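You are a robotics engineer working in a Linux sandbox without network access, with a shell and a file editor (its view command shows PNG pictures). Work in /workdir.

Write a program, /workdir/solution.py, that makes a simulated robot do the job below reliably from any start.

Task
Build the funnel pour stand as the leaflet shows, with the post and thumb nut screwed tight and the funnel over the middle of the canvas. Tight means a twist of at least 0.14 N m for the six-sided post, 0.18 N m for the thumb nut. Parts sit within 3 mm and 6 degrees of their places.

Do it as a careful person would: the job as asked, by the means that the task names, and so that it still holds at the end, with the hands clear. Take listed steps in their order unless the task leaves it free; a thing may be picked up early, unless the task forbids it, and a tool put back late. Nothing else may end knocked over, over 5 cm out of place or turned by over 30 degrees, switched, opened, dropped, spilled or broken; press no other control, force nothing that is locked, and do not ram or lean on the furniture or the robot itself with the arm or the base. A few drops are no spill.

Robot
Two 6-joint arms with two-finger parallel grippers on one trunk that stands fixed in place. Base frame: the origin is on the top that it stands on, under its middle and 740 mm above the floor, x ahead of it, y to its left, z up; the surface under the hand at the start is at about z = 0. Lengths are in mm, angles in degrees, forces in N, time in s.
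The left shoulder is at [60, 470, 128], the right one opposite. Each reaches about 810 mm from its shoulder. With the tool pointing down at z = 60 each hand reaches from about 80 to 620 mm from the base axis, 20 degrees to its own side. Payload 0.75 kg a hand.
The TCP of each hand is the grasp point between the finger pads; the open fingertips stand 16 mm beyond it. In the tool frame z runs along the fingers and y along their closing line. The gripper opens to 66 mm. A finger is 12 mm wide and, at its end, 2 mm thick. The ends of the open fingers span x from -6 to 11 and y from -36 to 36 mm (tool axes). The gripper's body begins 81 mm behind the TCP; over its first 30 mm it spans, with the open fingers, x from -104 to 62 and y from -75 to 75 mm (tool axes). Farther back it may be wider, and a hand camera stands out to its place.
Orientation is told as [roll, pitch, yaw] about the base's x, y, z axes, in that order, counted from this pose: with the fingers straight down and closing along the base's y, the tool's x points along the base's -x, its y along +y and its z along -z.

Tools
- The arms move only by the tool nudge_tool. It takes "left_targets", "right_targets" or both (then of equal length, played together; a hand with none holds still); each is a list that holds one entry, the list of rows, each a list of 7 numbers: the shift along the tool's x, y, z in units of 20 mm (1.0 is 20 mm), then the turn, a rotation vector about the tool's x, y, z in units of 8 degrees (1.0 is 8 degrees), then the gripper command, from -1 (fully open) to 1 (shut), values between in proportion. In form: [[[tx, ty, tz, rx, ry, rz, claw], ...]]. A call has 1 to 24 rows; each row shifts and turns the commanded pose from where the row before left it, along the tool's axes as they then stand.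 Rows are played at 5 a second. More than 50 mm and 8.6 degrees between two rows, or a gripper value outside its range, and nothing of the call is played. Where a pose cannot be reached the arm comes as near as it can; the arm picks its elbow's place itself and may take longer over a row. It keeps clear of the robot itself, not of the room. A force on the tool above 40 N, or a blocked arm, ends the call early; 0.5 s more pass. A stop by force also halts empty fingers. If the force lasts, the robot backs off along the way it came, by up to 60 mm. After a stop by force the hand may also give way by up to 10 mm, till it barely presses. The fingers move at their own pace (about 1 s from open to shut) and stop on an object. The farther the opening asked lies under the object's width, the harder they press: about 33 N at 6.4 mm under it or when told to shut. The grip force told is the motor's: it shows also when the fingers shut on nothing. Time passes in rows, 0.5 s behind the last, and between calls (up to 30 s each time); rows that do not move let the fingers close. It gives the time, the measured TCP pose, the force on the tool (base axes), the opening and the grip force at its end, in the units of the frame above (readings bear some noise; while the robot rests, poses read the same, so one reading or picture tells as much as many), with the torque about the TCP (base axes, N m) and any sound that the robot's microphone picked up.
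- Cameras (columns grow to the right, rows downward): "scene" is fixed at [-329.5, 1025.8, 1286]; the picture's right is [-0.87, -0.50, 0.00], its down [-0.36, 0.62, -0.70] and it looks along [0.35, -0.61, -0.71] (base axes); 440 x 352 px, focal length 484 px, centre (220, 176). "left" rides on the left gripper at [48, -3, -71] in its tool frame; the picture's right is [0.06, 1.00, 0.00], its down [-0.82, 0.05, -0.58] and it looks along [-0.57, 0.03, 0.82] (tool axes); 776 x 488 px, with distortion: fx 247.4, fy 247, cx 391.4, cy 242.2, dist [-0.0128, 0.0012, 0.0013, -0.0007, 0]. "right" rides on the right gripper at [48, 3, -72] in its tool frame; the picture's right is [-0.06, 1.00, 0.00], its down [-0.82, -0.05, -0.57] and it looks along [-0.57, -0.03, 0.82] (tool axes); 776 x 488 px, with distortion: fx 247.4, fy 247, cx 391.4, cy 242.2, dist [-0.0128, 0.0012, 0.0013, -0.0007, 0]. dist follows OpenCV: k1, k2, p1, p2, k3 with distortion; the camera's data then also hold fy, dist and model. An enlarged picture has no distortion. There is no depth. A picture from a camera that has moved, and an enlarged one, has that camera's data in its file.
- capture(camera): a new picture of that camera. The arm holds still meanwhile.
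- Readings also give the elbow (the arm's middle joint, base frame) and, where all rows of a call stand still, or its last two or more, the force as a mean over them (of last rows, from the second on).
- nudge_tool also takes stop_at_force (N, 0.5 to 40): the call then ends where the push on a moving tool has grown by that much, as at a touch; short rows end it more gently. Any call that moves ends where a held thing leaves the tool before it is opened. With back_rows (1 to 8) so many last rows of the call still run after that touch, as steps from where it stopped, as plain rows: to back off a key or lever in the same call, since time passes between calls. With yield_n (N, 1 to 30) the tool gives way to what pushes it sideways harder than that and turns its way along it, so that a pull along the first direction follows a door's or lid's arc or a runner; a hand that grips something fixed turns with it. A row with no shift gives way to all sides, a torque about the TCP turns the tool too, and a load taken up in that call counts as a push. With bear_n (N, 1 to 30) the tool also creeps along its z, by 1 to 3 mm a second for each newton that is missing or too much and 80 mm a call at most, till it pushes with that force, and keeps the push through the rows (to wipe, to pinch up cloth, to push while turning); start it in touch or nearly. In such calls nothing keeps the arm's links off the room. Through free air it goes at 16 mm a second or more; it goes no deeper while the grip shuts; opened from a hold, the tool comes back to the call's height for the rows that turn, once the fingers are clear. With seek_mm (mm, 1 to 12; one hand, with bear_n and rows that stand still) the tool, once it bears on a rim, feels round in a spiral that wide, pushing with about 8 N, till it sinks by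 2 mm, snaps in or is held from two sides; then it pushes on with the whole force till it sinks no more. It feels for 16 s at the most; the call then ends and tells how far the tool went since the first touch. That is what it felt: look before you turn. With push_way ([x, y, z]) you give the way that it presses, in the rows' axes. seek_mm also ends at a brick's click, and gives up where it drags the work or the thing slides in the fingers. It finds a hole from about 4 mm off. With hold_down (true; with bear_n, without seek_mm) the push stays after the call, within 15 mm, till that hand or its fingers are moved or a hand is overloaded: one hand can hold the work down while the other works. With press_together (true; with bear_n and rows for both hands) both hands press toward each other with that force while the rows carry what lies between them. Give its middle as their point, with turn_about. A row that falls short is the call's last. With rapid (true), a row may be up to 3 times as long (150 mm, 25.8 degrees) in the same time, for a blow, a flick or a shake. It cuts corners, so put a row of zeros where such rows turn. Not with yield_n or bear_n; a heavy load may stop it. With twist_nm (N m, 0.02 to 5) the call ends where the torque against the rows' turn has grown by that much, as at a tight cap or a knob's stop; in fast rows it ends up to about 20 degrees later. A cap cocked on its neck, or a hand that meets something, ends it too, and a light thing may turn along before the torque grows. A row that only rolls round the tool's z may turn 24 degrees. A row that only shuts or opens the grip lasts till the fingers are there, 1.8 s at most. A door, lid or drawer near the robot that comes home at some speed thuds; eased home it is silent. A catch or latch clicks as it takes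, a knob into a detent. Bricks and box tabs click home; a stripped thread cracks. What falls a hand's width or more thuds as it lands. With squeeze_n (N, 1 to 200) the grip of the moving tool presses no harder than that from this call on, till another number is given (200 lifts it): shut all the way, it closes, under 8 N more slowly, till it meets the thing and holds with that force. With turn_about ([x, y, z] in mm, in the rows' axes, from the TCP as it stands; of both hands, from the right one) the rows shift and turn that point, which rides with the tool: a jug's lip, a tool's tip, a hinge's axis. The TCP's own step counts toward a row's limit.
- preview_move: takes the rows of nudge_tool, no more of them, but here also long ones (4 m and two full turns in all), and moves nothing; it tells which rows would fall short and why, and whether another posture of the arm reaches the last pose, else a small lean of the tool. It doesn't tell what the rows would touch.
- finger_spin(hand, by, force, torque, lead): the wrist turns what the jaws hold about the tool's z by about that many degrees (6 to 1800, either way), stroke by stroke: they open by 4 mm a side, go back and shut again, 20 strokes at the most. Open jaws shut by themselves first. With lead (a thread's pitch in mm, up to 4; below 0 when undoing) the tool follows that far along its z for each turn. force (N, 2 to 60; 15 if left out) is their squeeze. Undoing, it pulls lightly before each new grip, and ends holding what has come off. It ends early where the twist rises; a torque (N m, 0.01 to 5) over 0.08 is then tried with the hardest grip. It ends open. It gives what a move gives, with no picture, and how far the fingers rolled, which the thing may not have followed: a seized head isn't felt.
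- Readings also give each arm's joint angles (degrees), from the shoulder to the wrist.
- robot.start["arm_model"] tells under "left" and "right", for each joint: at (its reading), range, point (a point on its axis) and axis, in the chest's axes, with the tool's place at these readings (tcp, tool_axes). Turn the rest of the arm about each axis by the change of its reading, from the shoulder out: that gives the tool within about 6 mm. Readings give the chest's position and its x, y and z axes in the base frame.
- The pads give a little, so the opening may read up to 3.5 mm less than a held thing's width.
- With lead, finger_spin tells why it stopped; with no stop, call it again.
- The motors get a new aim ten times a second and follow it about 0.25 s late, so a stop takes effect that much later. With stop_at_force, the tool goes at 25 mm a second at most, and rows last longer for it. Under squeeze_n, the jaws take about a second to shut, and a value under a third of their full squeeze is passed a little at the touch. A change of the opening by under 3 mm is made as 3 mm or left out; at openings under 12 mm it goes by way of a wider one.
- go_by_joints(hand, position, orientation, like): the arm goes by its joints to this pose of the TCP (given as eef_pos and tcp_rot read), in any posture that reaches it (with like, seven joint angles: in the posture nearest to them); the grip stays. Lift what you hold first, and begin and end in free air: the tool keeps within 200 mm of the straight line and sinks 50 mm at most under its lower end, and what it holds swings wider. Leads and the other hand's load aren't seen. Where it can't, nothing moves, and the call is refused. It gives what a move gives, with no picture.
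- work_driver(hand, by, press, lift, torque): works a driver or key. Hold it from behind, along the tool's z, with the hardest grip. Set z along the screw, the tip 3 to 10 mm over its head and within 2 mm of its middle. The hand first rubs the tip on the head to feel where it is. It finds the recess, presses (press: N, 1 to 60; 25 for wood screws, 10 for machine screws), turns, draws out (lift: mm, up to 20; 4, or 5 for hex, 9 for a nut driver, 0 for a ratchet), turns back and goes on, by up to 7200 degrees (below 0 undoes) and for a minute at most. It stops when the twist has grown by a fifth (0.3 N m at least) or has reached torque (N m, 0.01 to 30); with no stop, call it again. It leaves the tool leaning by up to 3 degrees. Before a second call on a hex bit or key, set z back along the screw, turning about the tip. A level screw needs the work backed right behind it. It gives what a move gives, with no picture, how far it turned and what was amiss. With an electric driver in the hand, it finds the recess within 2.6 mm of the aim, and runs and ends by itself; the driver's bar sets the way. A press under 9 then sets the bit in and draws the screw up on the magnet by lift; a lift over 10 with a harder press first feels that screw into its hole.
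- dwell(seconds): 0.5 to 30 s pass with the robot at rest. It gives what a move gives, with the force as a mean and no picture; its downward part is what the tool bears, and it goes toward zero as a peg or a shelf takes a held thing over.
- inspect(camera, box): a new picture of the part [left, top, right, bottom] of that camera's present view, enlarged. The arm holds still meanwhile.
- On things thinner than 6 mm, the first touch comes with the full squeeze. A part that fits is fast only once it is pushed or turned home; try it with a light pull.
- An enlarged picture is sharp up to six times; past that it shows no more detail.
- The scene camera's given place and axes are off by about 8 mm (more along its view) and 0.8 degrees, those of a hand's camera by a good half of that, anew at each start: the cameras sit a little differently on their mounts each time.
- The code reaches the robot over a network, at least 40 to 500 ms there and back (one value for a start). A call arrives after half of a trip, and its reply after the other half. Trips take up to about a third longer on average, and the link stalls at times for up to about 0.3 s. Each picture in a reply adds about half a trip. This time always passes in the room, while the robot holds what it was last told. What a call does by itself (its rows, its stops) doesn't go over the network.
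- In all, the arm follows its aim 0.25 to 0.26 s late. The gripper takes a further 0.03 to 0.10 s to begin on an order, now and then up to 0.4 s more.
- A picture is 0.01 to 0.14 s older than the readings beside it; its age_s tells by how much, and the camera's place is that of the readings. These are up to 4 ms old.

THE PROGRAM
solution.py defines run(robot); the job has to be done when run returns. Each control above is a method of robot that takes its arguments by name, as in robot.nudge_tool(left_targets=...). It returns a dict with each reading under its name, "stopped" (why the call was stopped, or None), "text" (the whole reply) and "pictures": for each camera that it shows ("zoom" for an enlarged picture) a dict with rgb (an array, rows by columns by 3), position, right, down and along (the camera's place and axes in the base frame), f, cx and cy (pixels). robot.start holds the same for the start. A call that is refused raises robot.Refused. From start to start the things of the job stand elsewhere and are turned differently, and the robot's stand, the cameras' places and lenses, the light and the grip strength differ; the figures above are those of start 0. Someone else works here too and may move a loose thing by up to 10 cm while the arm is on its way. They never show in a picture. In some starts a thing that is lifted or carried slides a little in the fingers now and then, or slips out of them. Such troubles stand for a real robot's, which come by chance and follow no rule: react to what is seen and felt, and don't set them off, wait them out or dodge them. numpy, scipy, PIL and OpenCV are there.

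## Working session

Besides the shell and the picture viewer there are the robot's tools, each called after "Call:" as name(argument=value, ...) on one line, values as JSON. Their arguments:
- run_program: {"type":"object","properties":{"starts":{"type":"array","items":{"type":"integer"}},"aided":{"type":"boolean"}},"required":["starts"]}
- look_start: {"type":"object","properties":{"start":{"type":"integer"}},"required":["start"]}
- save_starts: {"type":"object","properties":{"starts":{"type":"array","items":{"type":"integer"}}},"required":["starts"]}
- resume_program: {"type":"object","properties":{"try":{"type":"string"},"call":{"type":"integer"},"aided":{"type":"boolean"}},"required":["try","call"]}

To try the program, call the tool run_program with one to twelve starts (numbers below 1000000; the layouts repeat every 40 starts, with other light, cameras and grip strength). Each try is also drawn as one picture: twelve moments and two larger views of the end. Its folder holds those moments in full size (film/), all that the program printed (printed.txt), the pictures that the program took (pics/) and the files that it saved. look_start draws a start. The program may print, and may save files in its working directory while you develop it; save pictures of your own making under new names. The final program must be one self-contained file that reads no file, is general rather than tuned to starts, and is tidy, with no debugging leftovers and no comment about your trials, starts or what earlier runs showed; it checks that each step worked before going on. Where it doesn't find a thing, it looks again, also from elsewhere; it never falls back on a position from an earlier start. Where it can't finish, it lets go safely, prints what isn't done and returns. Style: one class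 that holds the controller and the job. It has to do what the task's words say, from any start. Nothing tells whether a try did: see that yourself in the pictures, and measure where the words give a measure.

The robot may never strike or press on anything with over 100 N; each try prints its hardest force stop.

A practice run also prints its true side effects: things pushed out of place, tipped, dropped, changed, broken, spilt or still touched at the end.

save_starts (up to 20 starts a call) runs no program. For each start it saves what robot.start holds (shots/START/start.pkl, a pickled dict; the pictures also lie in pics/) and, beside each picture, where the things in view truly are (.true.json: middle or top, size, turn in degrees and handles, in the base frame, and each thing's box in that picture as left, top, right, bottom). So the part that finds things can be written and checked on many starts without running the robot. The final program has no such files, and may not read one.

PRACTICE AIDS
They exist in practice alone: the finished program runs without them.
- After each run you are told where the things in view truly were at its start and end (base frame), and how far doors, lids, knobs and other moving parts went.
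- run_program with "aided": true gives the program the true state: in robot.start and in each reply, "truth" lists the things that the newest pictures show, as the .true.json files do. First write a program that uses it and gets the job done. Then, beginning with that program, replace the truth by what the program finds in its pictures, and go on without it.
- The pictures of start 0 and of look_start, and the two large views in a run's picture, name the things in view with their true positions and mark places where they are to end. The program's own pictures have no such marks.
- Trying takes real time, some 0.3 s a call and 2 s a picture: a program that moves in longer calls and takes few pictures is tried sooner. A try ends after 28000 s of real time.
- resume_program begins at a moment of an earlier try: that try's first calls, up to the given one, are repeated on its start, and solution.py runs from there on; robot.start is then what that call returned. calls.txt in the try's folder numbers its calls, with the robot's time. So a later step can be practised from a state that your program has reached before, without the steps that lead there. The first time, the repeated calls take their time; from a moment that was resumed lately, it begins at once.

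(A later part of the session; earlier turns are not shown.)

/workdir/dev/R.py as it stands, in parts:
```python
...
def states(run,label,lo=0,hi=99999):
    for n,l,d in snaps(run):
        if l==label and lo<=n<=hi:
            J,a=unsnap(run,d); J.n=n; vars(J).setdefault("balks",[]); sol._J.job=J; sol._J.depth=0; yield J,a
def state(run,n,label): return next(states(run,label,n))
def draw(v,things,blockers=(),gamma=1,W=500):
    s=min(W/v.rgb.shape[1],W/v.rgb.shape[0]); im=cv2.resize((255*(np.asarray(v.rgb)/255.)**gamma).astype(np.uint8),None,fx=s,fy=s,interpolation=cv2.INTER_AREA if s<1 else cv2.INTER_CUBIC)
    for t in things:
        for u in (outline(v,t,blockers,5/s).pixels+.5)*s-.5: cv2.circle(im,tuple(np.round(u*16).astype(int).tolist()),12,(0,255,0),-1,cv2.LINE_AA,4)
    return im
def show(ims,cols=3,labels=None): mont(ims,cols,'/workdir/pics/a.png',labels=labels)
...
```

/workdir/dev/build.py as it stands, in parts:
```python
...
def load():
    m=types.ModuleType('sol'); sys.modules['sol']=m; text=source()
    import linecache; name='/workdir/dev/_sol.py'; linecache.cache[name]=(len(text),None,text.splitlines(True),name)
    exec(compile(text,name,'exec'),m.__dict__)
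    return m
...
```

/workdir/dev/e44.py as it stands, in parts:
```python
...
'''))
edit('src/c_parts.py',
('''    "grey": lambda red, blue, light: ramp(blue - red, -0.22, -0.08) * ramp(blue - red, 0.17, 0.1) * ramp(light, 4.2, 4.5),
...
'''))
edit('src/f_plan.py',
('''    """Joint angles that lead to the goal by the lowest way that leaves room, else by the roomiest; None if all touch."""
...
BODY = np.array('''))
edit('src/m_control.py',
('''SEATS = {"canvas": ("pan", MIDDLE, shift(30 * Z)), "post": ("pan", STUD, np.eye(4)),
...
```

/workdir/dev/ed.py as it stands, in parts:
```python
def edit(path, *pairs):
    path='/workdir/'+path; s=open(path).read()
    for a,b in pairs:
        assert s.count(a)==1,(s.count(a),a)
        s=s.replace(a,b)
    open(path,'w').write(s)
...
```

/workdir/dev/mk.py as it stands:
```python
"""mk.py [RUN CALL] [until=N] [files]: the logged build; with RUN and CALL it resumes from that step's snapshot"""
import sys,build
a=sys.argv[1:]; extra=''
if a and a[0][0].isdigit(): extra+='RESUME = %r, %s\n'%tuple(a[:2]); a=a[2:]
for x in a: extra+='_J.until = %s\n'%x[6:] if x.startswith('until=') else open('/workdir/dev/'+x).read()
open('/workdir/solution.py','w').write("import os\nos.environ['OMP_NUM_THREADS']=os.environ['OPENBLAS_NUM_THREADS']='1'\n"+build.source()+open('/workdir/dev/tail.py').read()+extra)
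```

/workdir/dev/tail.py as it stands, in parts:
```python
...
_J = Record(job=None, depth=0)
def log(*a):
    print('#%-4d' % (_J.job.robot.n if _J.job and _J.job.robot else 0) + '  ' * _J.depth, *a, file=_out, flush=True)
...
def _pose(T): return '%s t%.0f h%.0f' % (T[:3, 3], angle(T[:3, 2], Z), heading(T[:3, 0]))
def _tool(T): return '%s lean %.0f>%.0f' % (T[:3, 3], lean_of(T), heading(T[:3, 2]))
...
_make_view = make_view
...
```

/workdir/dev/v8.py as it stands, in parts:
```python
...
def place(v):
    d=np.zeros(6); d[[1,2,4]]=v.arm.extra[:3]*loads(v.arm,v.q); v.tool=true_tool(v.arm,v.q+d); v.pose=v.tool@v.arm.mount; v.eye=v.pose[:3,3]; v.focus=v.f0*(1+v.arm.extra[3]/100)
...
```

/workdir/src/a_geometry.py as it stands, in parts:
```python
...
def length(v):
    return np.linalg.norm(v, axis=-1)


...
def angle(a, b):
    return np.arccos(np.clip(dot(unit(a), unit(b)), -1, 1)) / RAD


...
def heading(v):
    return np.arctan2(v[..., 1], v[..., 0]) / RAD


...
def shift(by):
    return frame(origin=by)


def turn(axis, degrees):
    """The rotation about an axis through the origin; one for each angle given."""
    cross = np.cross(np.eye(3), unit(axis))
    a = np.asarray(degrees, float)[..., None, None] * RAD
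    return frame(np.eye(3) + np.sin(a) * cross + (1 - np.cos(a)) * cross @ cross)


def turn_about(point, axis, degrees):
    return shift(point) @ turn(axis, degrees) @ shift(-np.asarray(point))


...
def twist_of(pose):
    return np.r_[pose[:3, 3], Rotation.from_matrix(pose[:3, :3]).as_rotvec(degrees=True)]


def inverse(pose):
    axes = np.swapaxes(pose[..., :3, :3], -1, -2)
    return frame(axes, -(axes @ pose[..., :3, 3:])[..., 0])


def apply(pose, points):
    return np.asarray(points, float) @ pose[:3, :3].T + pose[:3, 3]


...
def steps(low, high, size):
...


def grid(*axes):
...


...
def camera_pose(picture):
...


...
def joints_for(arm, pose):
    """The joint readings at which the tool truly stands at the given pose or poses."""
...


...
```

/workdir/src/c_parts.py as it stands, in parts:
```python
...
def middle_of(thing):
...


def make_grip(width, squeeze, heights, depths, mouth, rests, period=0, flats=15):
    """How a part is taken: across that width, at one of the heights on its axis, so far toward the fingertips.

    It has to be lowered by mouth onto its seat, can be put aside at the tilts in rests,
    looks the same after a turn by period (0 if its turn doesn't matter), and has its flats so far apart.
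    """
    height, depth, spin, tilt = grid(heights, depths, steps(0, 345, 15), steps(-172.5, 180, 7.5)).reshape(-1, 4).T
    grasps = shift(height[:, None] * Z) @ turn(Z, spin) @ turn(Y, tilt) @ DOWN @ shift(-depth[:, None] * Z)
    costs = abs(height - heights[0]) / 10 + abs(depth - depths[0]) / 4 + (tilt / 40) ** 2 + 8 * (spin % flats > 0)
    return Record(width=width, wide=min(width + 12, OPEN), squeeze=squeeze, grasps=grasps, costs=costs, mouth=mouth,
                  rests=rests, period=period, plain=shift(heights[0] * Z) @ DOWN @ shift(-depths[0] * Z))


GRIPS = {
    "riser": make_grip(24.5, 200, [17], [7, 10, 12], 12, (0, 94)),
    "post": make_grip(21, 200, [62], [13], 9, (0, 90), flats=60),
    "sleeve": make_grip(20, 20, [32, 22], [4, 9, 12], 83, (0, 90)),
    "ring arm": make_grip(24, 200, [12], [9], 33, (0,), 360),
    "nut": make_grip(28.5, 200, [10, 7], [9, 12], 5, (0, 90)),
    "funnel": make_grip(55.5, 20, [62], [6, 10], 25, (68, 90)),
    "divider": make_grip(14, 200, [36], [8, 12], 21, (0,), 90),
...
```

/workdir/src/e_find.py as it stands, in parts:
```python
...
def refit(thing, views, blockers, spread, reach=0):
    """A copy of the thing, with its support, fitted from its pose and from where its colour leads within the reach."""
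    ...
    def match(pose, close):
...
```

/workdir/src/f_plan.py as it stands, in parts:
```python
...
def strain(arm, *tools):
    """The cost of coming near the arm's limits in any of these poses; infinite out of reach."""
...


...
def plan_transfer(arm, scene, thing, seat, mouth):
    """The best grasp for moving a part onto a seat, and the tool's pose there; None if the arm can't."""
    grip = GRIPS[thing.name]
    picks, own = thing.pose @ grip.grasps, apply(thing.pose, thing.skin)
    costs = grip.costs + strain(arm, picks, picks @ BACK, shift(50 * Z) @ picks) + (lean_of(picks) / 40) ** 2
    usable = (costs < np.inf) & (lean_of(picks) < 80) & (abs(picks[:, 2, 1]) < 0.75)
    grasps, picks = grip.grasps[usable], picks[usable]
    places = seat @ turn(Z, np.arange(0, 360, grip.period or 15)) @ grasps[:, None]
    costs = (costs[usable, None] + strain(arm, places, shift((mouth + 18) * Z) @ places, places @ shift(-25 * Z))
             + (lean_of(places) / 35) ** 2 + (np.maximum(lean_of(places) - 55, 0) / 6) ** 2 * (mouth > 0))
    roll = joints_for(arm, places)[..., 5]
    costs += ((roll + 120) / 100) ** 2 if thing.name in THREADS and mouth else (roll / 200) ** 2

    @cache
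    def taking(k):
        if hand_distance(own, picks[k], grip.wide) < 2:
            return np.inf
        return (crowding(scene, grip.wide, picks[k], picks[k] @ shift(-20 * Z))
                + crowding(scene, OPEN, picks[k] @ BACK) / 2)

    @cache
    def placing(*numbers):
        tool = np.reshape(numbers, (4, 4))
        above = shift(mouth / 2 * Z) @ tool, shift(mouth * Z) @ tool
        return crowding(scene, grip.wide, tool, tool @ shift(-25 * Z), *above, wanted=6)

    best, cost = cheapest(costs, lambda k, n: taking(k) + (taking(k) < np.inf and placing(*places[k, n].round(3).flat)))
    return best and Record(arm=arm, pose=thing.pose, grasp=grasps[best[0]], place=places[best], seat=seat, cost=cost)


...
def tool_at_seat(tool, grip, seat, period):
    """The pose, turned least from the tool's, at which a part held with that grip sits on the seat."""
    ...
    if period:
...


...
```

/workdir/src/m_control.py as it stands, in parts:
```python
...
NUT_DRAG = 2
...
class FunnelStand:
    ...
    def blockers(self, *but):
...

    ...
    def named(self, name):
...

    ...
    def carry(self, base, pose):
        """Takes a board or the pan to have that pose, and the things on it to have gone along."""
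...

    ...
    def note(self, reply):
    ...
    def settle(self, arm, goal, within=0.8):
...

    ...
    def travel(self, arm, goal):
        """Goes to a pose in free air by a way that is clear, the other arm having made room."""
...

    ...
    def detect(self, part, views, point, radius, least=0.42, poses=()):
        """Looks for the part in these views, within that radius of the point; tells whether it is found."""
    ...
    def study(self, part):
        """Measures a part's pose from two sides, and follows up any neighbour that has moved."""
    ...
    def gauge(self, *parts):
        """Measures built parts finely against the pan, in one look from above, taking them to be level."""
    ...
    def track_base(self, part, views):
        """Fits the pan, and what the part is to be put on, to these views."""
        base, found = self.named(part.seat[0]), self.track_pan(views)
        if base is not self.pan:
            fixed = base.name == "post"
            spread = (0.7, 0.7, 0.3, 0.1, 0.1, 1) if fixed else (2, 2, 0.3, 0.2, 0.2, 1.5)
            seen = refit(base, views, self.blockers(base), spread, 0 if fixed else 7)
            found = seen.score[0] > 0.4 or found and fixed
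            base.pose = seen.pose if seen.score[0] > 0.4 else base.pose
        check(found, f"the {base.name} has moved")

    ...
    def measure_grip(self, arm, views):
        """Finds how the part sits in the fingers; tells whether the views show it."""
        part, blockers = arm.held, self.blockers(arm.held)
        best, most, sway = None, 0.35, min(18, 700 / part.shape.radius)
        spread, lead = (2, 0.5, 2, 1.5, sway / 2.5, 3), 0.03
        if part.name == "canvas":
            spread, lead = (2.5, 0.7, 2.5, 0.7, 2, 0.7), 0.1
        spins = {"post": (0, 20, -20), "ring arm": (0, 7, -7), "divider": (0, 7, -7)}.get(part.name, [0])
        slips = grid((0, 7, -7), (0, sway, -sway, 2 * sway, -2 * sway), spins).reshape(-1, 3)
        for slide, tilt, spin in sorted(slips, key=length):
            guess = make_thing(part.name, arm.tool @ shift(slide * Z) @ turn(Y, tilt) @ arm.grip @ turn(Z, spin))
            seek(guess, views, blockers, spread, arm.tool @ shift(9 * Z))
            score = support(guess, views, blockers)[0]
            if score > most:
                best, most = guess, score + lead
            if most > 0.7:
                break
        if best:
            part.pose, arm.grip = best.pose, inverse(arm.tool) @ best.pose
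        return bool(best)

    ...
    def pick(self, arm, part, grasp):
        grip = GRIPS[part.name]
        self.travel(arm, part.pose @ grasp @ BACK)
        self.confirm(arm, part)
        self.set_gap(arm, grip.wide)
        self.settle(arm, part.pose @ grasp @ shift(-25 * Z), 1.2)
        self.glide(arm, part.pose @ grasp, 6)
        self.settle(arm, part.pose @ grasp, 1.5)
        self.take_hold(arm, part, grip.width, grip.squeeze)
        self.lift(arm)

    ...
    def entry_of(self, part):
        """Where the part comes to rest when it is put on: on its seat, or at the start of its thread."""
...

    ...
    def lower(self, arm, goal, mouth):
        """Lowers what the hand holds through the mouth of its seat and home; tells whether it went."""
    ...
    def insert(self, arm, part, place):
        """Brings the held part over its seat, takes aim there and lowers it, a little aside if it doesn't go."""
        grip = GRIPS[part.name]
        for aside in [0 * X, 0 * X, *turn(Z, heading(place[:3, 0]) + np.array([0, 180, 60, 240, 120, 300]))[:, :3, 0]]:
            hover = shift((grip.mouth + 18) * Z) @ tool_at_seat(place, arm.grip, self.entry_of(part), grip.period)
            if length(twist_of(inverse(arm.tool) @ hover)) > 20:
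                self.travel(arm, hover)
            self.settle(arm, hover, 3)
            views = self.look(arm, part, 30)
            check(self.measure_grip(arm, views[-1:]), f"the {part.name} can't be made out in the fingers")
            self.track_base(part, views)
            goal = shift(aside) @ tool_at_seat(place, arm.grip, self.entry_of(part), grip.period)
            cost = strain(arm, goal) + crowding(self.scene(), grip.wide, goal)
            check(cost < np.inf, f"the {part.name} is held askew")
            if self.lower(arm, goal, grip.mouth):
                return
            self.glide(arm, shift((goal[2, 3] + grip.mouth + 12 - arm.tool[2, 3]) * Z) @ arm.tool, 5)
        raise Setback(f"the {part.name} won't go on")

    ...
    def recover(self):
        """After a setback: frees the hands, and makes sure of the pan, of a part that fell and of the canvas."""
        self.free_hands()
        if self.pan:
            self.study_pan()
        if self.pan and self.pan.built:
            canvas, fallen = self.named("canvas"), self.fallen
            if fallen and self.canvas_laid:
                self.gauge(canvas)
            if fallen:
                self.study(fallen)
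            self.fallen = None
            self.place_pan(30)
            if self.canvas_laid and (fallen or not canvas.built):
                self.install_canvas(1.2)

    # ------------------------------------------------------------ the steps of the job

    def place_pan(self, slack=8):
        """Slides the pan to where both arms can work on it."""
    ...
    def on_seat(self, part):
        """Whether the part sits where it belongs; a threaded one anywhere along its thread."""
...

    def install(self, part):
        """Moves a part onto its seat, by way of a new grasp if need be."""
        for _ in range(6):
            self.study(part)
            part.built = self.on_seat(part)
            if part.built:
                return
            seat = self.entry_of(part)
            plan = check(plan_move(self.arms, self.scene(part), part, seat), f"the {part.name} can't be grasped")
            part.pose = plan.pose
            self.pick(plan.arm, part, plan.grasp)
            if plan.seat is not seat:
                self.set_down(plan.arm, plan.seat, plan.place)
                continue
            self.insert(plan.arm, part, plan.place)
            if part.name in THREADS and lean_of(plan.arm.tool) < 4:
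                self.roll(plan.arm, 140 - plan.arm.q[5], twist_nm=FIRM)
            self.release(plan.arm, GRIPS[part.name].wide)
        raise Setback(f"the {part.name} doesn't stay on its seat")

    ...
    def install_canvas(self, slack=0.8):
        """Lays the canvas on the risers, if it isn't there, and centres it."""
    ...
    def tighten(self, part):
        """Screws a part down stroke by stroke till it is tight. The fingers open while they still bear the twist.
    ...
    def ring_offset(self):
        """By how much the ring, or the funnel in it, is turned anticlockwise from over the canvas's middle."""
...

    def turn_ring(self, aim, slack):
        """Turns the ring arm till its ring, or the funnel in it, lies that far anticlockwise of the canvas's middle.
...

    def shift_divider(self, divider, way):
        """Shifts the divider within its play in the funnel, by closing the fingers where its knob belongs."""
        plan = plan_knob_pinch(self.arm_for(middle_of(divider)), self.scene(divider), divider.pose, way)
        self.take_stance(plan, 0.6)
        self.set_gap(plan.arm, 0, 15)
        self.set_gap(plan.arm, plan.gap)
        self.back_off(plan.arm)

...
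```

View /workdir/pics/a.png

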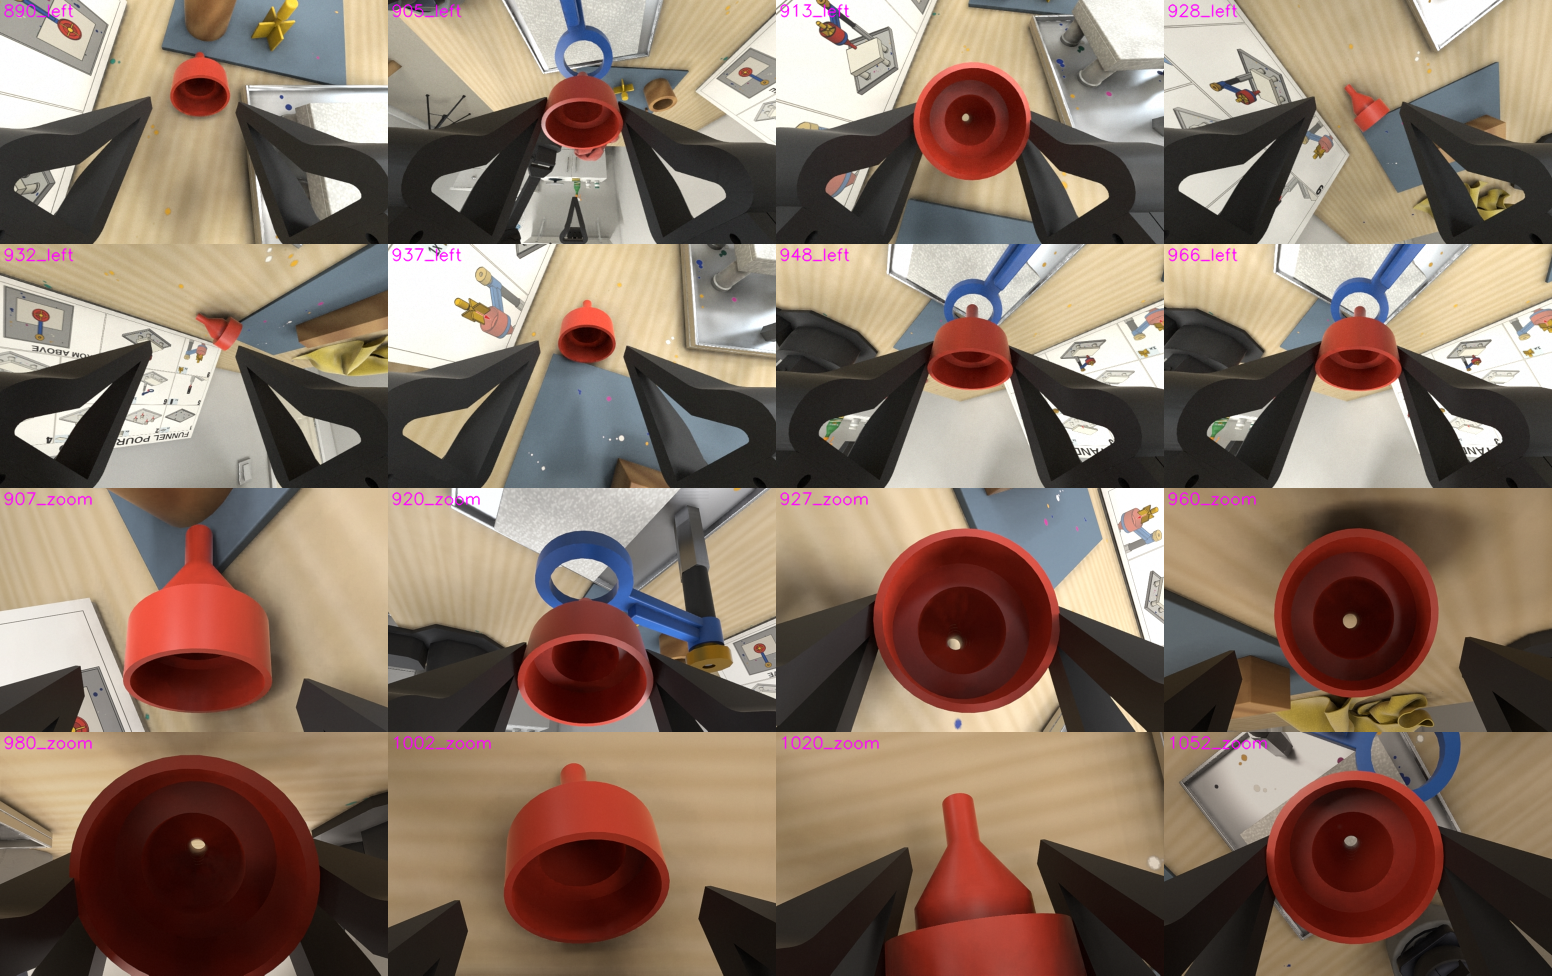

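```bash
cd /workdir/dev; cat ed.py; cat > e1.py <<'E'
from ed import *
def sub(f,a,b):
    p='/workdir/src/'+f; s=open(p).read(); assert s.count(a)==1,(s.count(a),a); open(p,'w').write(s.replace(a,b))
sub('c_parts.py','def make_grip(width, squeeze, heights, depths, mouth, rests, period=0, flats=15):','def make_grip(width, squeeze, heights, depths, mouth, rests, period=0, flats=15, nose=0):')
sub('c_parts.py','''    It has to be lowered by mouth onto its seat, can be put aside at the tilts in rests,
    looks the same after a turn by period (0 if its turn doesn't matter), and has its flats so far apart.
''','''    It has to be lowered by mouth onto its seat, which a thin nose enters so much sooner, can be put aside at the tilts
    in rests, looks the same after a turn by period (0 if its turn doesn't matter), and has its flats so far apart.
''')
sub('c_parts.py','''                  rests=rests, period=period, plain=''','''                  hover=mouth + nose + 18, rests=rests, period=period,
                  plain=''')
sub('c_parts.py','[6, 10], 25, (68, 90)),','[6, 10], 25, (68, 90), nose=25),')
sub('f_plan.py','''    costs = (costs[usable, None] + strain(arm, places, shift((mouth + 18) * Z) @ places, places @ shift(-25 * Z))
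''','''    hovers = shift((grip.hover if mouth else 18) * Z) @ places
    costs = (costs[usable, None] + strain(arm, places, hovers, places @ shift(-25 * Z))
''')
sub('m_control.py','''        slips = grid((0, 7, -7), (0, sway, -sway, 2 * sway, -2 * sway), spins).reshape(-1, 3)
        for slide, tilt, spin in sorted(slips, key=length):
''','''        slips = grid((0, 7, -7), sway * steps(-5, 5, 1), spins).reshape(-1, 3)
        for slide, tilt, spin in sorted(slips, key=length):
            if most > (0.7 if abs(tilt) < 2.5 * sway else 0.6):
                break
''')
sub('m_control.py','''                best, most = guess, score + lead
            if most > 0.7:
                break
''','''                best, most = guess, score + lead
''')
sub('m_control.py','''        grip = GRIPS[part.name]
        for aside in [0 * X, 0 * X, *turn(Z, heading(place[:3, 0]) + np.array([0, 180, 60, 240, 120, 300]))[:, :3, 0]]:
            hover = shift((grip.mouth + 18) * Z) @ tool_at_seat(place, arm.grip, self.entry_of(part), grip.period)
            if length(twist_of(inverse(arm.tool) @ hover)) > 20:
                self.travel(arm, hover)
            self.settle(arm, hover, 3)
''','''        def raised(by):
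            return shift(by) @ tool_at_seat(place, arm.grip, self.entry_of(part), grip.period)

        def astray():
            return length(twist_of(inverse(arm.tool) @ raised(grip.hover * Z))) > 20

        grip = GRIPS[part.name]
        for aside in [0 * X, 0 * X, *turn(Z, heading(place[:3, 0]) + np.array([0, 180, 60, 240, 120, 300]))[:, :3, 0]]:
            if astray():
                self.travel(arm, raised(grip.hover * Z))
            self.settle(arm, raised(grip.hover * Z), 3)
'''.replace('raised','seated'))
sub('m_control.py','''            goal = shift(aside) @ tool_at_seat(place, arm.grip, self.entry_of(part), grip.period)
''','''            goal = seated(aside)
''')
sub('m_control.py','''            if self.lower(arm, goal, grip.mouth):
                return
''','''            if astray():
                continue
            if self.lower(arm, goal, grip.mouth):
                return
''')
sub('m_control.py','''makes sure of the pan, of a part that fell and of the canvas."""''','''makes sure of the pan, of a part that fell and of what is built."""''')
sub('m_control.py','''                self.install_canvas(1.2)

''','''                self.install_canvas(1.2)
            if self.named("ring arm").built:
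                self.mend_ring()

''')
sub('m_control.py','''        """Moves a part onto its seat, by way of a new grasp if need be."""
''','''        """Moves a part onto its seat, by way of a new grasp if need be; first what it sits on, if that has come off."""
        if not self.named(part.seat[0]).built:
            self.install(self.named(part.seat[0]))
''')
sub('m_control.py','''    def shift_divider(self''','''    def mend_ring(self):
        """Makes sure of the ring arm and the funnel. A knock that swung them aside may have loosened the threads."""
        ring, nut, funnel = map(self.named, ("ring arm", "nut", "funnel"))
        self.gauge(ring)
        if funnel.built:
            self.study(funnel)
            funnel.built = self.on_seat(funnel)
        if nut.facing is not None and abs(self.ring_offset()) > 6:
            self.turn_ring(NUT_DRAG, 2.5)
            self.tighten(nut)
            self.turn_ring(0, 0.7)

    def shift_divider(self''')
E
python3 e1.py; cat > t33.py <<'E'
from R import *
import json,time
def view(J,run,n,arm,gap):
    d=json.load(open('/workdir/runs/%s/pics/%d_zoom.json'%(run,n))); d['rgb']=cv2.imread('/workdir/runs/%s/pics/%d_zoom.png'%(run,n))[...,::-1].copy()
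    w=json.load(open('/workdir/runs/%s/pics/%d_%s.json'%(run,n-1,arm.hand)))
    T=camera_pose(w)@inverse(arm.told_mount)
    return sol._make_view(d,arm,{arm.hand+'_eef_pos':T[:3,3],arm.hand+'_finger_gap':gap})
ims=[]
for snaprun,lo,run,ns in (('052_start334',772,'051_start334',(920,927,933)),('052_start298',777,'050_start298',(906,914,949))):
  for n in ns:
    J,(a,k)=state(snaprun,lo,'measure_grip'); arm=a[0]
    v=view(J,run,n,arm,arm.gap); arm.q=v.q; arm.tool=v.tool; g=arm.grip.copy(); arm.held.pose=arm.tool@g
    t=time.time(); r=J.measure_grip(arm,[v]); print(n,r,'pivot %.0f'%angle(g[:3,2],arm.grip[:3,2]),'%.1fs'%(time.time()-t))
    ims.append(draw(v,[arm.held],W=330))
show(ims,3)
E
python3 t33.py
```

```text
def edit(path, *pairs):
    path='/workdir/'+path; s=open(path).read()
    for a,b in pairs:
        assert s.count(a)==1,(s.count(a),a)
        s=s.replace(a,b)
    open(path,'w').write(s)
def redef(path, name, text):
    """replaces a function or method"""
    import re
    path='/workdir/'+path; s=open(path).read(); ind=re.match(r' *',text.lstrip('\n'))[0]
    m=re.search(r'^%sdef %s\(.*?(?=\n+(?:%s|)[^ \n]|\Z)'%(ind,name,ind),s,re.S|re.M); assert m,name
    open(path,'w').write(s[:m.start()]+text.strip('\n')+s[m.end():]+('\n' if m.end()==len(s) else ''))
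   measure_grip in tool [11.3  0.3 68.6] axis [-19.6  -0.6 -98.1] h136 0.72 
920 True pivot 26 0.2s
   measure_grip in tool [61.5  3.9 -9.2] axis [-95.6  -4.8  28.9] h78 0.43 
927 True pivot 69 1.8s
   measure_grip in tool [61.7 -1.3 -7.6] axis [-96.4   3.   26.3] h73 0.44 
933 True pivot 68 1.8s
   measure_grip in tool [ 9.4 -0.3 69.7] axis [-22.    1.2 -97.6] h-179 0.76 
906 True pivot 10 0.1s
   measure_grip in tool [ 69.2  -3.7 -19.3] axis [-98.6   4.7  16.2] h-4 0.43 
914 True pivot 77 1.9s
   measure_grip in tool [22.2  0.7 63.4] axis [-37.7  -0.3 -92.6] h179 0.83 
949 True pivot 1 0.1s
```

View /workdir/pics/a.png

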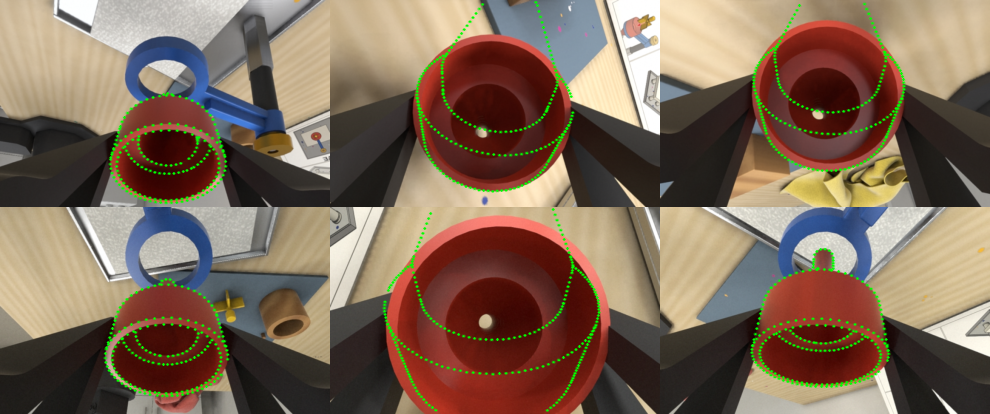

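```bash
cd /workdir/dev; cat >> t33.py <<'E'
print()
for snaprun,lo,run,n,pan in (('052_start334',772,'051_start334',920,(200,-16,-99)),('052_start298',777,'050_start298',906,(199,-28,13)),('052_start298',777,'050_start298',949,(199,-28,13))):
    J,(a,k)=state(snaprun,lo,'measure_grip'); arm=a[0]; part=arm.held
    v=view(J,run,n,arm,arm.gap); arm.q=v.q; arm.tool=v.tool; g=arm.grip.copy(); arm.held.pose=arm.tool@g
    J.measure_grip(arm,[v]); J.carry(J.pan,shift((pan[0],pan[1],0))@turn(Z,pan[2]))
    ring=J.named('ring arm'); r=refit(ring,[v],J.blockers(ring),(4,4,.3,.2,.2,2),15); print(' ring',apply(ring.pose,105*X),'seen',apply(r.pose,105*X),r.score); ring.pose=r.pose
    print(' tool',sol._tool(arm.tool),'q',arm.q,'funnel',sol._pose(part.pose))
    goal=shift(39*Z)@tool_at_seat(arm.tool,arm.grip,J.entry_of(part),0); print(' goal',sol._tool(goal),joints_for(arm,goal),'twist',twist_of(inverse(arm.tool)@goal))
E
python3 t33.py | tail -13; grep -n "" ../runs/050_start298/calls.txt | sed -n '835,862p' | cut -d: -f2 | tr '\n' ';'; ls ../runs/050_start298/pics | grep png | sed 's/.png//' | sort -n | awk -F_ '$1>=880 && $1<=930' | tr '\n' ' '
```

```text
   measure_grip in tool [11.3  0.3 68.6] axis [-19.6  -0.6 -98.1] h136 0.72 
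 ring [175.6 -12.4 127.3] seen [178.  -25.5 128.2] (np.float64(0.7633327259497644), np.float64(0.6515569313796791))
 tool [174.  -10.3 197.5] lean 37>-70 q [-78.    3.8  99.5   7.   41.9 -16.8] funnel [185.6 -40.8 136.1] t26 h-23
 goal [177.2 -23.3 194.6] lean 11>-71 [-76.2  21.6  67.6  -0.4  81.3 -10.5] twist [-8.8 -1.5 10.3  0.2 26.  -0.2]
   measure_grip in tool [ 9.4 -0.3 69.7] axis [-22.    1.2 -97.6] h-179 0.76 
 ring [206.1 -51.8 128.1] seen [207.1 -50.  127. ] (np.float64(0.8512827281845394), np.float64(0.5715855829509687))
 tool [207.2 -49.3 202.5] lean 23>-91 q [-70.2  21.4  68.5 -12.9  68.   24.5] funnel [206.4 -68.1 134.8] t11 h-93
 goal [206.7 -43.9 194. ] lean 13>-89 [-71.7  27.9  57.8  -8.   81.9  21.6] twist [ 8.3 -0.6  5.7 -0.5 10.6  0.2]
   measure_grip in tool [22.2  0.7 63.4] axis [-37.7  -0.3 -92.6] h179 0.83 
 ring [206.1 -51.8 128.1] seen [206.7 -49.5 127.7] (np.float64(0.8043244718051867), np.float64(0.7747191994848216))
 tool [203.3 -47.9 195.4] lean 22>-48 q [-77.6  22.8  67.6   7.6  70.4 -31.4] funnel [206.1 -50.1 128.3] t0 h-46
 goal [204.1 -47.4 191.8] lean 22>-48 [-77.5  22.9  68.1   7.4  70.  -31.3] twist [ 1.1  0.9  3.4  0.   0.2 -0. ]
835 1525.4 s nudge_tool;836 1531.4 s nudge_tool;837 1536.9 s nudge_tool;838 1539.6 s nudge_tool;839 1540.8 s nudge_tool;840 1541.9 s nudge_tool;841 1543.0 s nudge_tool;842 1544.1 s nudge_tool;843 1545.3 s dwell;844 1545.5 s capture;845 1545.9 s inspect;846 1548.2 s nudge_tool;847 1551.0 s nudge_tool;848 1557.0 s nudge_tool;849 1562.5 s nudge_tool;850 1565.6 s nudge_tool;851 1566.8 s dwell;852 1567.0 s capture;853 1567.4 s inspect;854 1570.9 s nudge_tool;855 1572.0 s nudge_tool;856 1573.4 s nudge_tool;857 1575.5 s nudge_tool;858 1581.2 s nudge_tool;859 1584.7 s nudge_tool;860 1586.0 s dwell;861 1586.2 s capture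;862 1586.5 s inspect;880_right 881_zoom 884_right 885_zoom 890_left 891_zoom 905_left 906_zoom 913_left 914_zoom 922_right 923_zoom 928_left 929_zoom 
```

```bash
cd /workdir/dev; python3 - <<'E'
from ed import *
edit('src/m_control.py',('''            if most > (0.7 if abs(tilt) < 2.5 * sway else 0.6):
                break
''','''            far = abs(tilt) > 2.5 * sway
            if most > (0.6 if far else 0.7):
                break
'''),('''            if score > most:
                best, most = guess''','''            if score > max(most, 0.6 * far):
                best, most = guess'''))
E
cat > t34.py <<'E'
from R import *
import time,re,sys
sol.log=lambda *a:None
for run in sys.argv[1:]:
    old={}
    for l in open('/workdir/runs/%s/out.txt'%run):
        m=re.match(r'#(\d+)\s+measure_grip in tool \[(.*?)\].* ([\d.]+) ',l)
        if m: old[int(m[1])]=np.array(m[2].split(),float),float(m[3])
    out=[]
    for J,(a,k) in states(run,'measure_grip'):
        arm,vs=a; t=time.time(); r=J.measure_grip(arm,vs); t=time.time()-t
        o=old[J.n]; out.append('%s %.2f d%.1f %.0fs'%(arm.held.name[:4],o[1],length(arm.grip[:3,3]-o[0]),t))
    print(run,' | '.join(out))
E
python3 t34.py 052_start334 052_start298 052_start336 052_start343 049_start250 049_start253; cat hknob.py drop.py h2.py
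```

```text
052_start334 rise 0.70 d0.0 0s | rise 0.76 d0.0 0s | rise 0.71 d0.1 0s | rise 0.79 d0.1 0s | canv 0.78 d0.0 0s | post 0.85 d0.1 0s | slee 0.85 d0.0 0s | ring 0.86 d0.1 0s | nut 0.84 d0.0 0s | funn 0.83 d0.1 0s | divi 0.83 d0.0 0s
052_start298 rise 0.76 d0.0 0s | rise 0.78 d0.1 0s | rise 0.74 d0.0 0s | rise 0.77 d0.0 0s | canv 0.72 d0.0 0s | post 0.89 d0.0 0s | slee 0.86 d0.1 0s | ring 0.83 d0.0 0s | nut 0.84 d0.0 0s | funn 0.82 d0.0 0s | divi 0.81 d0.0 0s
052_start336 rise 0.83 d0.1 0s | rise 0.75 d0.1 0s | rise 0.82 d0.0 0s | rise 0.82 d0.1 0s | canv 0.81 d0.0 0s | post 0.78 d0.0 0s | slee 0.79 d0.1 0s | ring 0.83 d0.0 0s | nut 0.84 d0.0 0s | funn 0.67 d0.1 0s | divi 0.74 d0.0 0s
052_start343 rise 0.74 d0.0 0s | rise 0.76 d0.0 0s | rise 0.74 d0.0 0s | rise 0.81 d0.1 0s | canv 0.74 d0.1 0s | post 0.85 d0.0 0s | slee 0.88 d0.0 0s | ring 0.91 d0.1 0s | nut 0.87 d0.0 0s | funn 0.88 d0.1 0s | funn 0.80 d0.1 0s | divi 0.81 d0.0 0s
049_start250 rise 0.80 d0.1 0s | rise 0.73 d0.1 0s | rise 0.73 d0.0 0s | rise 0.75 d0.1 0s | canv 0.72 d0.0 0s | post 0.83 d0.0 0s | slee 0.91 d0.1 0s | ring 0.95 d0.1 0s | ring 0.82 d0.0 0s | nut 0.83 d0.0 0s | funn 0.62 d0.0 1s | divi 0.75 d0.1 0s | divi 0.76 d0.0 0s | divi 0.75 d0.0 0s | divi 0.74 d0.1 0s
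049_start253 rise 0.81 d0.1 0s | rise 0.81 d0.1 0s | rise 0.79 d0.0 0s | rise 0.72 d0.0 0s | canv 0.70 d0.0 0s | post 0.77 d0.0 0s | slee 0.93 d0.1 0s | ring 0.90 d0.1 0s | nut 0.88 d0.0 0s | funn 0.78 d0.1 0s | divi 0.74 d0.1 0s
def _look_over(self):
    divider = self.named("divider")
    for k in range(4):
        log('ring', '%.2f' % self.ring_offset())
        self.install(divider)
        self.gauge(divider)
        way = (apply(self.pan.pose, MIDDLE) - divider.pose[:3, 3]) * [1, 1, 0]
        log('WAY', way @ self.pan.pose[:3, :3])
        if k == 3: break
        if length(way) < 1.5: way = way + 2.2 * turn(Z, 130 * k + 20)[:3, 0]; log('SPOIL')
        self.shift_divider(divider, way)
FunnelStand.look_over = _look_over
# drops each named part once, at a random moment of its way, within _J.near of the pan's middle
_send = FunnelStand.send
_J.dice = np.random.default_rng()
def _send2(s, arm, moves, **o):
    part = arm.held
    if part and part.name in _J.drops and _J.sweeping and not o:
        way = [arm.tool]
        for m in moves: way.append(way[-1] @ motion(m))
        ok = [k for k in range(1, len(way)) if length((way[k] - s.pan.pose)[:2, 3]) < _J.near]
        if ok and (_J.dice.random() < 0.6 or length((way[-1] - s.seat_of(part))[:2, 3]) < 70):
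            _J.drops.remove(part.name); _send(s, arm, moves[:_J.dice.choice(ok)]); log('DROP', part.name, _pose(part.pose))
            s.robot.nudge_tool(**{arm.hand + '_targets': [[[0] * 6 + [max(1 - (arm.gap + 8) / 33, -1)]] * 2]})
            return _send(s, arm, np.zeros((8, 6)))
    return _send(s, arm, moves, **o)
FunnelStand.send = _send2
_sweep = FunnelStand.sweep
def _sweep2(s, *a):
    _J.sweeping = True
    try: return _sweep(s, *a)
    finally: _J.sweeping = False
FunnelStand.sweep = _sweep2
_J.sweeping, _J.near, _J.drops = False, 200, []
_J.near = 330
_J.drops = [str(n) for n in _J.dice.choice(['riser', 'post', 'sleeve', 'ring arm', 'nut', 'funnel', 'divider'], 2, replace=False)]
```

```bash
cd /workdir/dev; cat > hpiv.py <<'E'
# the funnel has turned in the fingers without the program's knowing
_pick = FunnelStand.pick
def _pick2(s, arm, part, grasp):
    _pick(s, arm, part, grasp)
    if part.name == 'funnel' and _J.pivots:
        a = _J.pivots.pop(0); log('PIVOT', a); arm.grip = turn_about(8 * Z, Y, a) @ arm.grip; s.note(s.reading)
FunnelStand.pick = _pick2
_J.pivots = [25]
E
cat > hknock.py <<'E'
def _knock(job):
    ring, nut = job.named('ring arm'), job.named('nut'); old = ring.pose; nut.built = False
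    job.turn_ring(KNOCK, 4); nut.built = True; ring.pose = old; log('KNOCKED')
_J.hook = _knock
KNOCK = 36
E
python3 mk.py 052_start334 751 hpiv.py hknock.py
```

```text
(no output)
```

Call:
resume_program(try="052_start334", call=751, aided=true)

```text
start 334: the program ran to its end; ended at 1947 s after 388 calls; force stops 2, the hardest at 40 N; side effects: none; picture: runs/053_start334/film.png
truly, at the start (base frame, mm): drip pan middle [349.0, 12.0, 11.0], turned -90.0 degrees; canvas riser middle [398.0, 230.0, 21.0], turned -35.0 degrees; canvas riser middle [451.0, 332.0, 21.0], turned 7.0 degrees; canvas riser middle [272.0, 189.0, 21.0], turned 15.0 degrees; canvas riser middle [379.0, 155.0, 19.0], turned 41.0 degrees; small canvas middle [329.0, 276.0, 49.0], turned -93.0 degrees; spacer sleeve middle [454.0, -261.0, 31.0], turned -101.0 degrees; ring arm middle [380.0, -334.0, 16.0], turned -1.0 degrees; pouring funnel middle [470.0, -130.0, 23.0], turned 43.0 degrees; funnel divider middle [329.0, -189.0, 28.0], turned -106.0 degrees; six-sided post middle [455.0, -335.0, 82.0], turned 90.0 degrees; thumb nut middle [187.0, -192.0, 8.0], turned -171.0 degrees; funnel board middle [365.0, -255.0, 31.0], turned -90.0 degrees; riser board middle [369.0, 275.0, 21.0], turned -93.0 degrees; funnel stand leaflet middle [640.0, 0.0, 133.0], turned -92.0 degrees; red painting t-shirt middle [306.0, -529.0, 35.0], its own corners (two of the hem, then the upper outer ends) [[246.0, -553.0, 1.0], [297.0, -506.0, 1.0], [412.0, -540.0, 1.0], [330.0, -568.0, 1.0]], the middle of its top edge [322.0, -550.0, 77.0], 17% lying open
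truly, at the end (base frame, mm): drip pan middle [187.0, -15.0, 11.0], turned -98.0 degrees; canvas riser middle [119.0, -67.0, 23.0], turned -124.0 degrees; canvas riser middle [190.0, -75.0, 23.0], turned 53.0 degrees; small canvas middle [162.0, -12.0, 46.0], turned 82.0 degrees; spacer sleeve middle [267.0, -25.0, 101.0], turned 44.0 degrees; ring arm middle [206.0, -18.0, 136.0], turned -97.0 degrees; pouring funnel middle [87.0, -340.0, 20.0], turned -103.0 degrees; funnel divider middle [328.0, -189.0, 28.0], turned -106.0 degrees; six-sided post middle [267.0, -25.0, 84.0], turned 158.0 degrees; thumb nut middle [267.0, -25.0, 154.0], turned 55.0 degrees; riser board middle [369.0, 274.0, 21.0], turned -93.0 degrees; yellow towel middle [335.0, 536.0, 22.0], its own corners [[279.0, 580.0, 1.0], [241.0, 496.0, 28.0], [267.0, 469.0, 1.0], [475.0, 474.0, 3.0]], 28% lying open; funnel board middle [363.0, -256.0, 31.0], turned -90.0 degrees
Setback: the ring arm has moved
Setback: the left arm was stopped: stopped in row 7 (left hand): the force on the tool passed its limit at 40 N (the readings are from after the stop); the commanded pose is now the measured one
Setback: the funnel can't be grasped
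CRASH TypeError("can't multiply sequence by non-int of type 'numpy.bool'")
```

```bash
cd /workdir/dev; W=175 F="track_pan True\|find " ./lg 053_start334 751 1200 | head -120; grep -n '\] \* ' ../src/*.py | grep -v "\[1, \|\* \[" | cut -c1-190
```

```text
#755  gauge ring arm [-0.6 -0.3  1.1 -2. ] 0.78 
#755  ring_offset 0.41 
#755  shove 15.0
#771  = left from [165. -14. 140.] lean 0>-171 by [  1.1 -36.4   0. ] got [  1.4 -35.9   0. ] 
#780  gauge ring arm [-0.6 -0.5  1.6 18.5] 0.74 
#780  ring_offset 20.71 
#780  shove 15.0
#792  = right from [167.3 -50.8 140.6] lean 0>-177 by [  9.5 -26.3   0. ] got [  9.4 -25.9   0. ] 
#799  gauge ring arm [ 0.2  0.4  1.5 33.8] 0.76 
#799  ring_offset 36.10 
#799  KNOCKED
#799  STEP 13
#799  install funnel
#807    on_seat False [110.8 310.4 -69.4] 
#807    plan_move left 6.4 pick [ 476.6 -105.3   37.7] lean 50>-78 place [162.7  -8.6 154.3] lean 37>-68  
#812    confirm [ 457.2 -163.5   12.8] t73 h68 0.84 
#822    take_hold funnel in tool [43.   0.8 59.6] h129 F[ 16.3 -15.   -0.6] gap 55.1 
#823    PIVOT 25
#823    insert left funnel
#829      measure_grip in tool [43.8 -0.1 57.2] axis [-65.2   0.2 -75.8] h126 0.84 
#829      track_pan False [190.  -16.4  -0.8] t0 h-98 0.00/0.00 
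#829      SETBACK the ring arm has moved
#829  recover
#830    set_down left
#835      measure_grip in tool [43.6 -0.  57.3] axis [-65.   0. -76.] h126 0.87 
#836      STOP stopped in row 12 (left hand): the force on the tool passed its limit at 40 N (the reading
#839      STOP stopped in row 7 (left hand): the force on the tool passed its limit at 40 N (the readings
#839      SETBACK the left arm was stopped: stopped in row 7 (left hand): the force on the tool passed its limit at 40 N (the readings are from after the stop); the commanded 
#839  recover
#848    place_pan 30.0
#848      plan_pan_place [199.1 -17.6   0.1] t1 h-98 
#868    gauge ring arm [ 0.   0.1  0.9 52.3] 0.66 (11s)
#872    gauge ring arm [-0.1 -0.1  1.  52.2] 0.77 
#872    ring_offset 54.41 
#876    gauge ring arm [-0.2 -0.1  1.  52.2] 0.77 
#876    ring_offset 54.43 
#876    shove 15.0
#890    = right from [ 196.2 -104.   140.5] lean 0>-176 by [-21.4  29.5   0. ] got [-22.1  30.9   0. ] 
#897    gauge ring arm [ 0.1 -1.1  1.8 31.9] 0.78 
#897    ring_offset 34.12 
#897    shove 15.0
#912    = right from [174.8 -73.2 140.8] lean 0>-124 by [-9.9 35.1  0. ] got [-9.8 34.6  0. ] 
#919    gauge ring arm [ 0.5 -0.8  1.6 11.9] 0.76 
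#919    ring_offset 14.23 
#919    shove 15.0
#933    = left from [163.8 -38.5 140.6] lean 0>-172 by [ 0.2 22.4  0. ] got [-0.3 22.5  0. ] 
#942    gauge ring arm [ 0.8 -0.2  2.4  0.5] 0.74 
#942    ring_offset 2.58 
#942    tighten nut
#946      confirm [269.1 -29.5 147.8] t0 h-122 0.90 
#968      snug False q5 -119 T 0.24 F[ -4.1 -10.1   0.2] gap 27.0 
#977      STOP stopped in row 3 (right hand): the torque grew by the amount asked; the commanded pose is 
#987      snug True q5 -102 T 0.37 F[1.5 1.2 0. ] gap 27.0 
#995    gauge ring arm [  0.3  -1.3   1.3 -10.2] 0.75 
#995    ring_offset -7.74 
#995    shove 15.0
#1006   = left from [167.7   1.6 140.3] lean 0>162 by [ -3.1 -13.8   0. ] got [ -3.2 -15.6   0. ] 
#1009   tighten nut
#1016     confirm [268.9 -29.9 146.5] t0 h165 0.83 
#1031     snug True q5 -138 T 0.37 F[ 7.3 14.7  0.5] gap 28.1 
#1039   gauge ring arm [ 0.5 -0.5  1.5 -5.7] 0.79 
#1039   ring_offset -3.42 
#1039   shove 15.0
#1051   = left from [165.9  -6.9 140.5] lean 0>160 by [-1.1 -6.2  0. ] got [-1.6 -8.2  0. ] 
#1060   gauge ring arm [ 0.5  0.3  1.7 -0.6] 0.75 
#1060   ring_offset 1.38 
#1060   shove 15.0
#1072   = left from [164.1 -15.3 141.3] lean 0>113 by [0.6 4.5 0. ] got [0.5 4.3 0. ] 
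#1081   gauge ring arm [ 0.6  0.2  1.8 -3.1] 0.74 
#1081   ring_offset -1.03 
#1081   shove 15.0
#1091   = left from [164.9 -10.7 141.4] lean 0>94 by [-0.2 -1.4  0. ] got [-0.3 -2.3  0. ] 
#1100   gauge ring arm [ 0.3  0.3  1.7 -1.4] 0.74 
#1100   ring_offset 0.60 
#1100 STEP 13
#1100 install funnel
#1108   search funnel
#1127   on_seat False [333.9   3.2 -79.5] 
#1127   plan_move NONE (47s)
#1127   SETBACK the funnel can't be grasped
#1127 recover
#1135   place_pan 30.0
#1135     plan_pan_place [198.9 -17.3  -0.1] t1 h-98 
#1139   gauge ring arm [ 0.3 -0.2  1.6 -1.6] 0.79 
#1139 Traceback (most recent call last):
#1139 END t=1946 cpu=102 mem=327
../src/a_geometry.py:72:    a = np.asarray(degrees, float)[..., None, None] * RAD
../src/a_geometry.py:155:        limits=np.sort(np.array(model["range"])[JOINTS] * sense[:, None]),
../src/a_geometry.py:174:    fore = upper @ shift(arm.links[0] * Z) @ turn(Y, q[2] - arm.crank)
../src/a_geometry.py:175:    roll = fore @ shift(arm.links[1] * Z) @ turn(Z, q[3])
../src/a_geometry.py:178:    return waist, upper, fore, roll, wrist, flange, flange @ shift(arm.links[2] * Z)
../src/a_geometry.py:217:    out, up = (arm.links[0] * f(upper) + arm.links[1] * steps(0.6, 1, 0.1) * f(fore) for f in (np.sin, np.cos))
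../src/b_shapes.py:113:        points.append((a + u[:, None] * ab + v[:, None] * ac)[u + v < 1.001])
../src/c_parts.py:95:    grasps = shift(height[:, None] * Z) @ turn(Z, spin) @ turn(Y, tilt) @ DOWN @ shift(-depth[:, None] * Z)
../src/c_parts.py:99:                  plain=shift(heights[0] * Z) @ DOWN @ shift(-depths[0] * Z))
../src/d_vision.py:99:    across = line.pixels[:, None] + offsets[:, None] * line.normals[:, None]
../src/e_find.py:49:    moves = grid(*[np.arange(-slack, slack + 1)] * 2, [0]).reshape(-1, 3)
../src/f_plan.py:15:SIDES = turn(Z, steps(0, 270, 90)) @ shift([(75, 0, 0), (50, 0, 0)] * 2)
../src/f_plan.py:242:        twins = [pose] + [pose @ turn_about(thing.shape.middle, X, 180)] * (thing.name == "sleeve")
../src/f_plan.py:386:    aside = spots @ [way[1], -way[0]] - 85 ** 2 * twist[5] * RAD / max(length(twist[:2]), 5)
../src/m_control.py:263:        masks = blockers + [make_thing("cover", self.pan.pose)] * (part.name in ("riser", "canvas", "post"))
../src/m_control.py:268:        levels = [0] + [48] * any(other.name == "canvas" and other.built for other in self.parts)
../src/m_control.py:432:            wrist = apply(arm.tool, -arm.links[2] * Z)
../src/m_control.py:516:            goal = shift((arm.tool - goal)[2, 3] * Z) @ goal
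../src/m_control.py:753:        self.gauge(ring, *[funnel] * funnel.built)
```

```bash
cd /workdir/dev; python3 - <<'E'
from ed import *
edit('src/m_control.py',('''        self.gauge(ring, *[funnel] * funnel.built)
''','''        self.gauge(*[ring, funnel] if funnel.built else [ring])
'''),('''            base.pose = seen.pose if seen.score[0] > 0.4 else base.pose
''','''            if seen.score[0] > 0.4:
                base.pose = seen.pose
            elif not fixed:
                self.detect(base, views, middle_of(base), 130)
'''))
E
sed -i 's/_J.pivots = \[25\]/_J.pivots = [25, 30]/' hpiv.py; python3 mk.py 052_start334 751 hpiv.py hknock.py; sed -n '/^def best_turn/,/^def [a-z_]*(/p' ../src/e_find.py
```

```text
def best_turn(thing, pose, views, blockers):
    """The pose, turned about its z to where the views show most of the thing's colour."""
    poses, core = pose @ turn(Z, steps(0, 355, 5)), thing.skin[::1 + len(thing.skin) // 60]
    return poses[votes_for(thing.colour, np.array([apply(p, core) for p in poses]), views, blockers).mean(1).argmax()]


def edge_match(thing, view, blockers, reach, colour=None):
```

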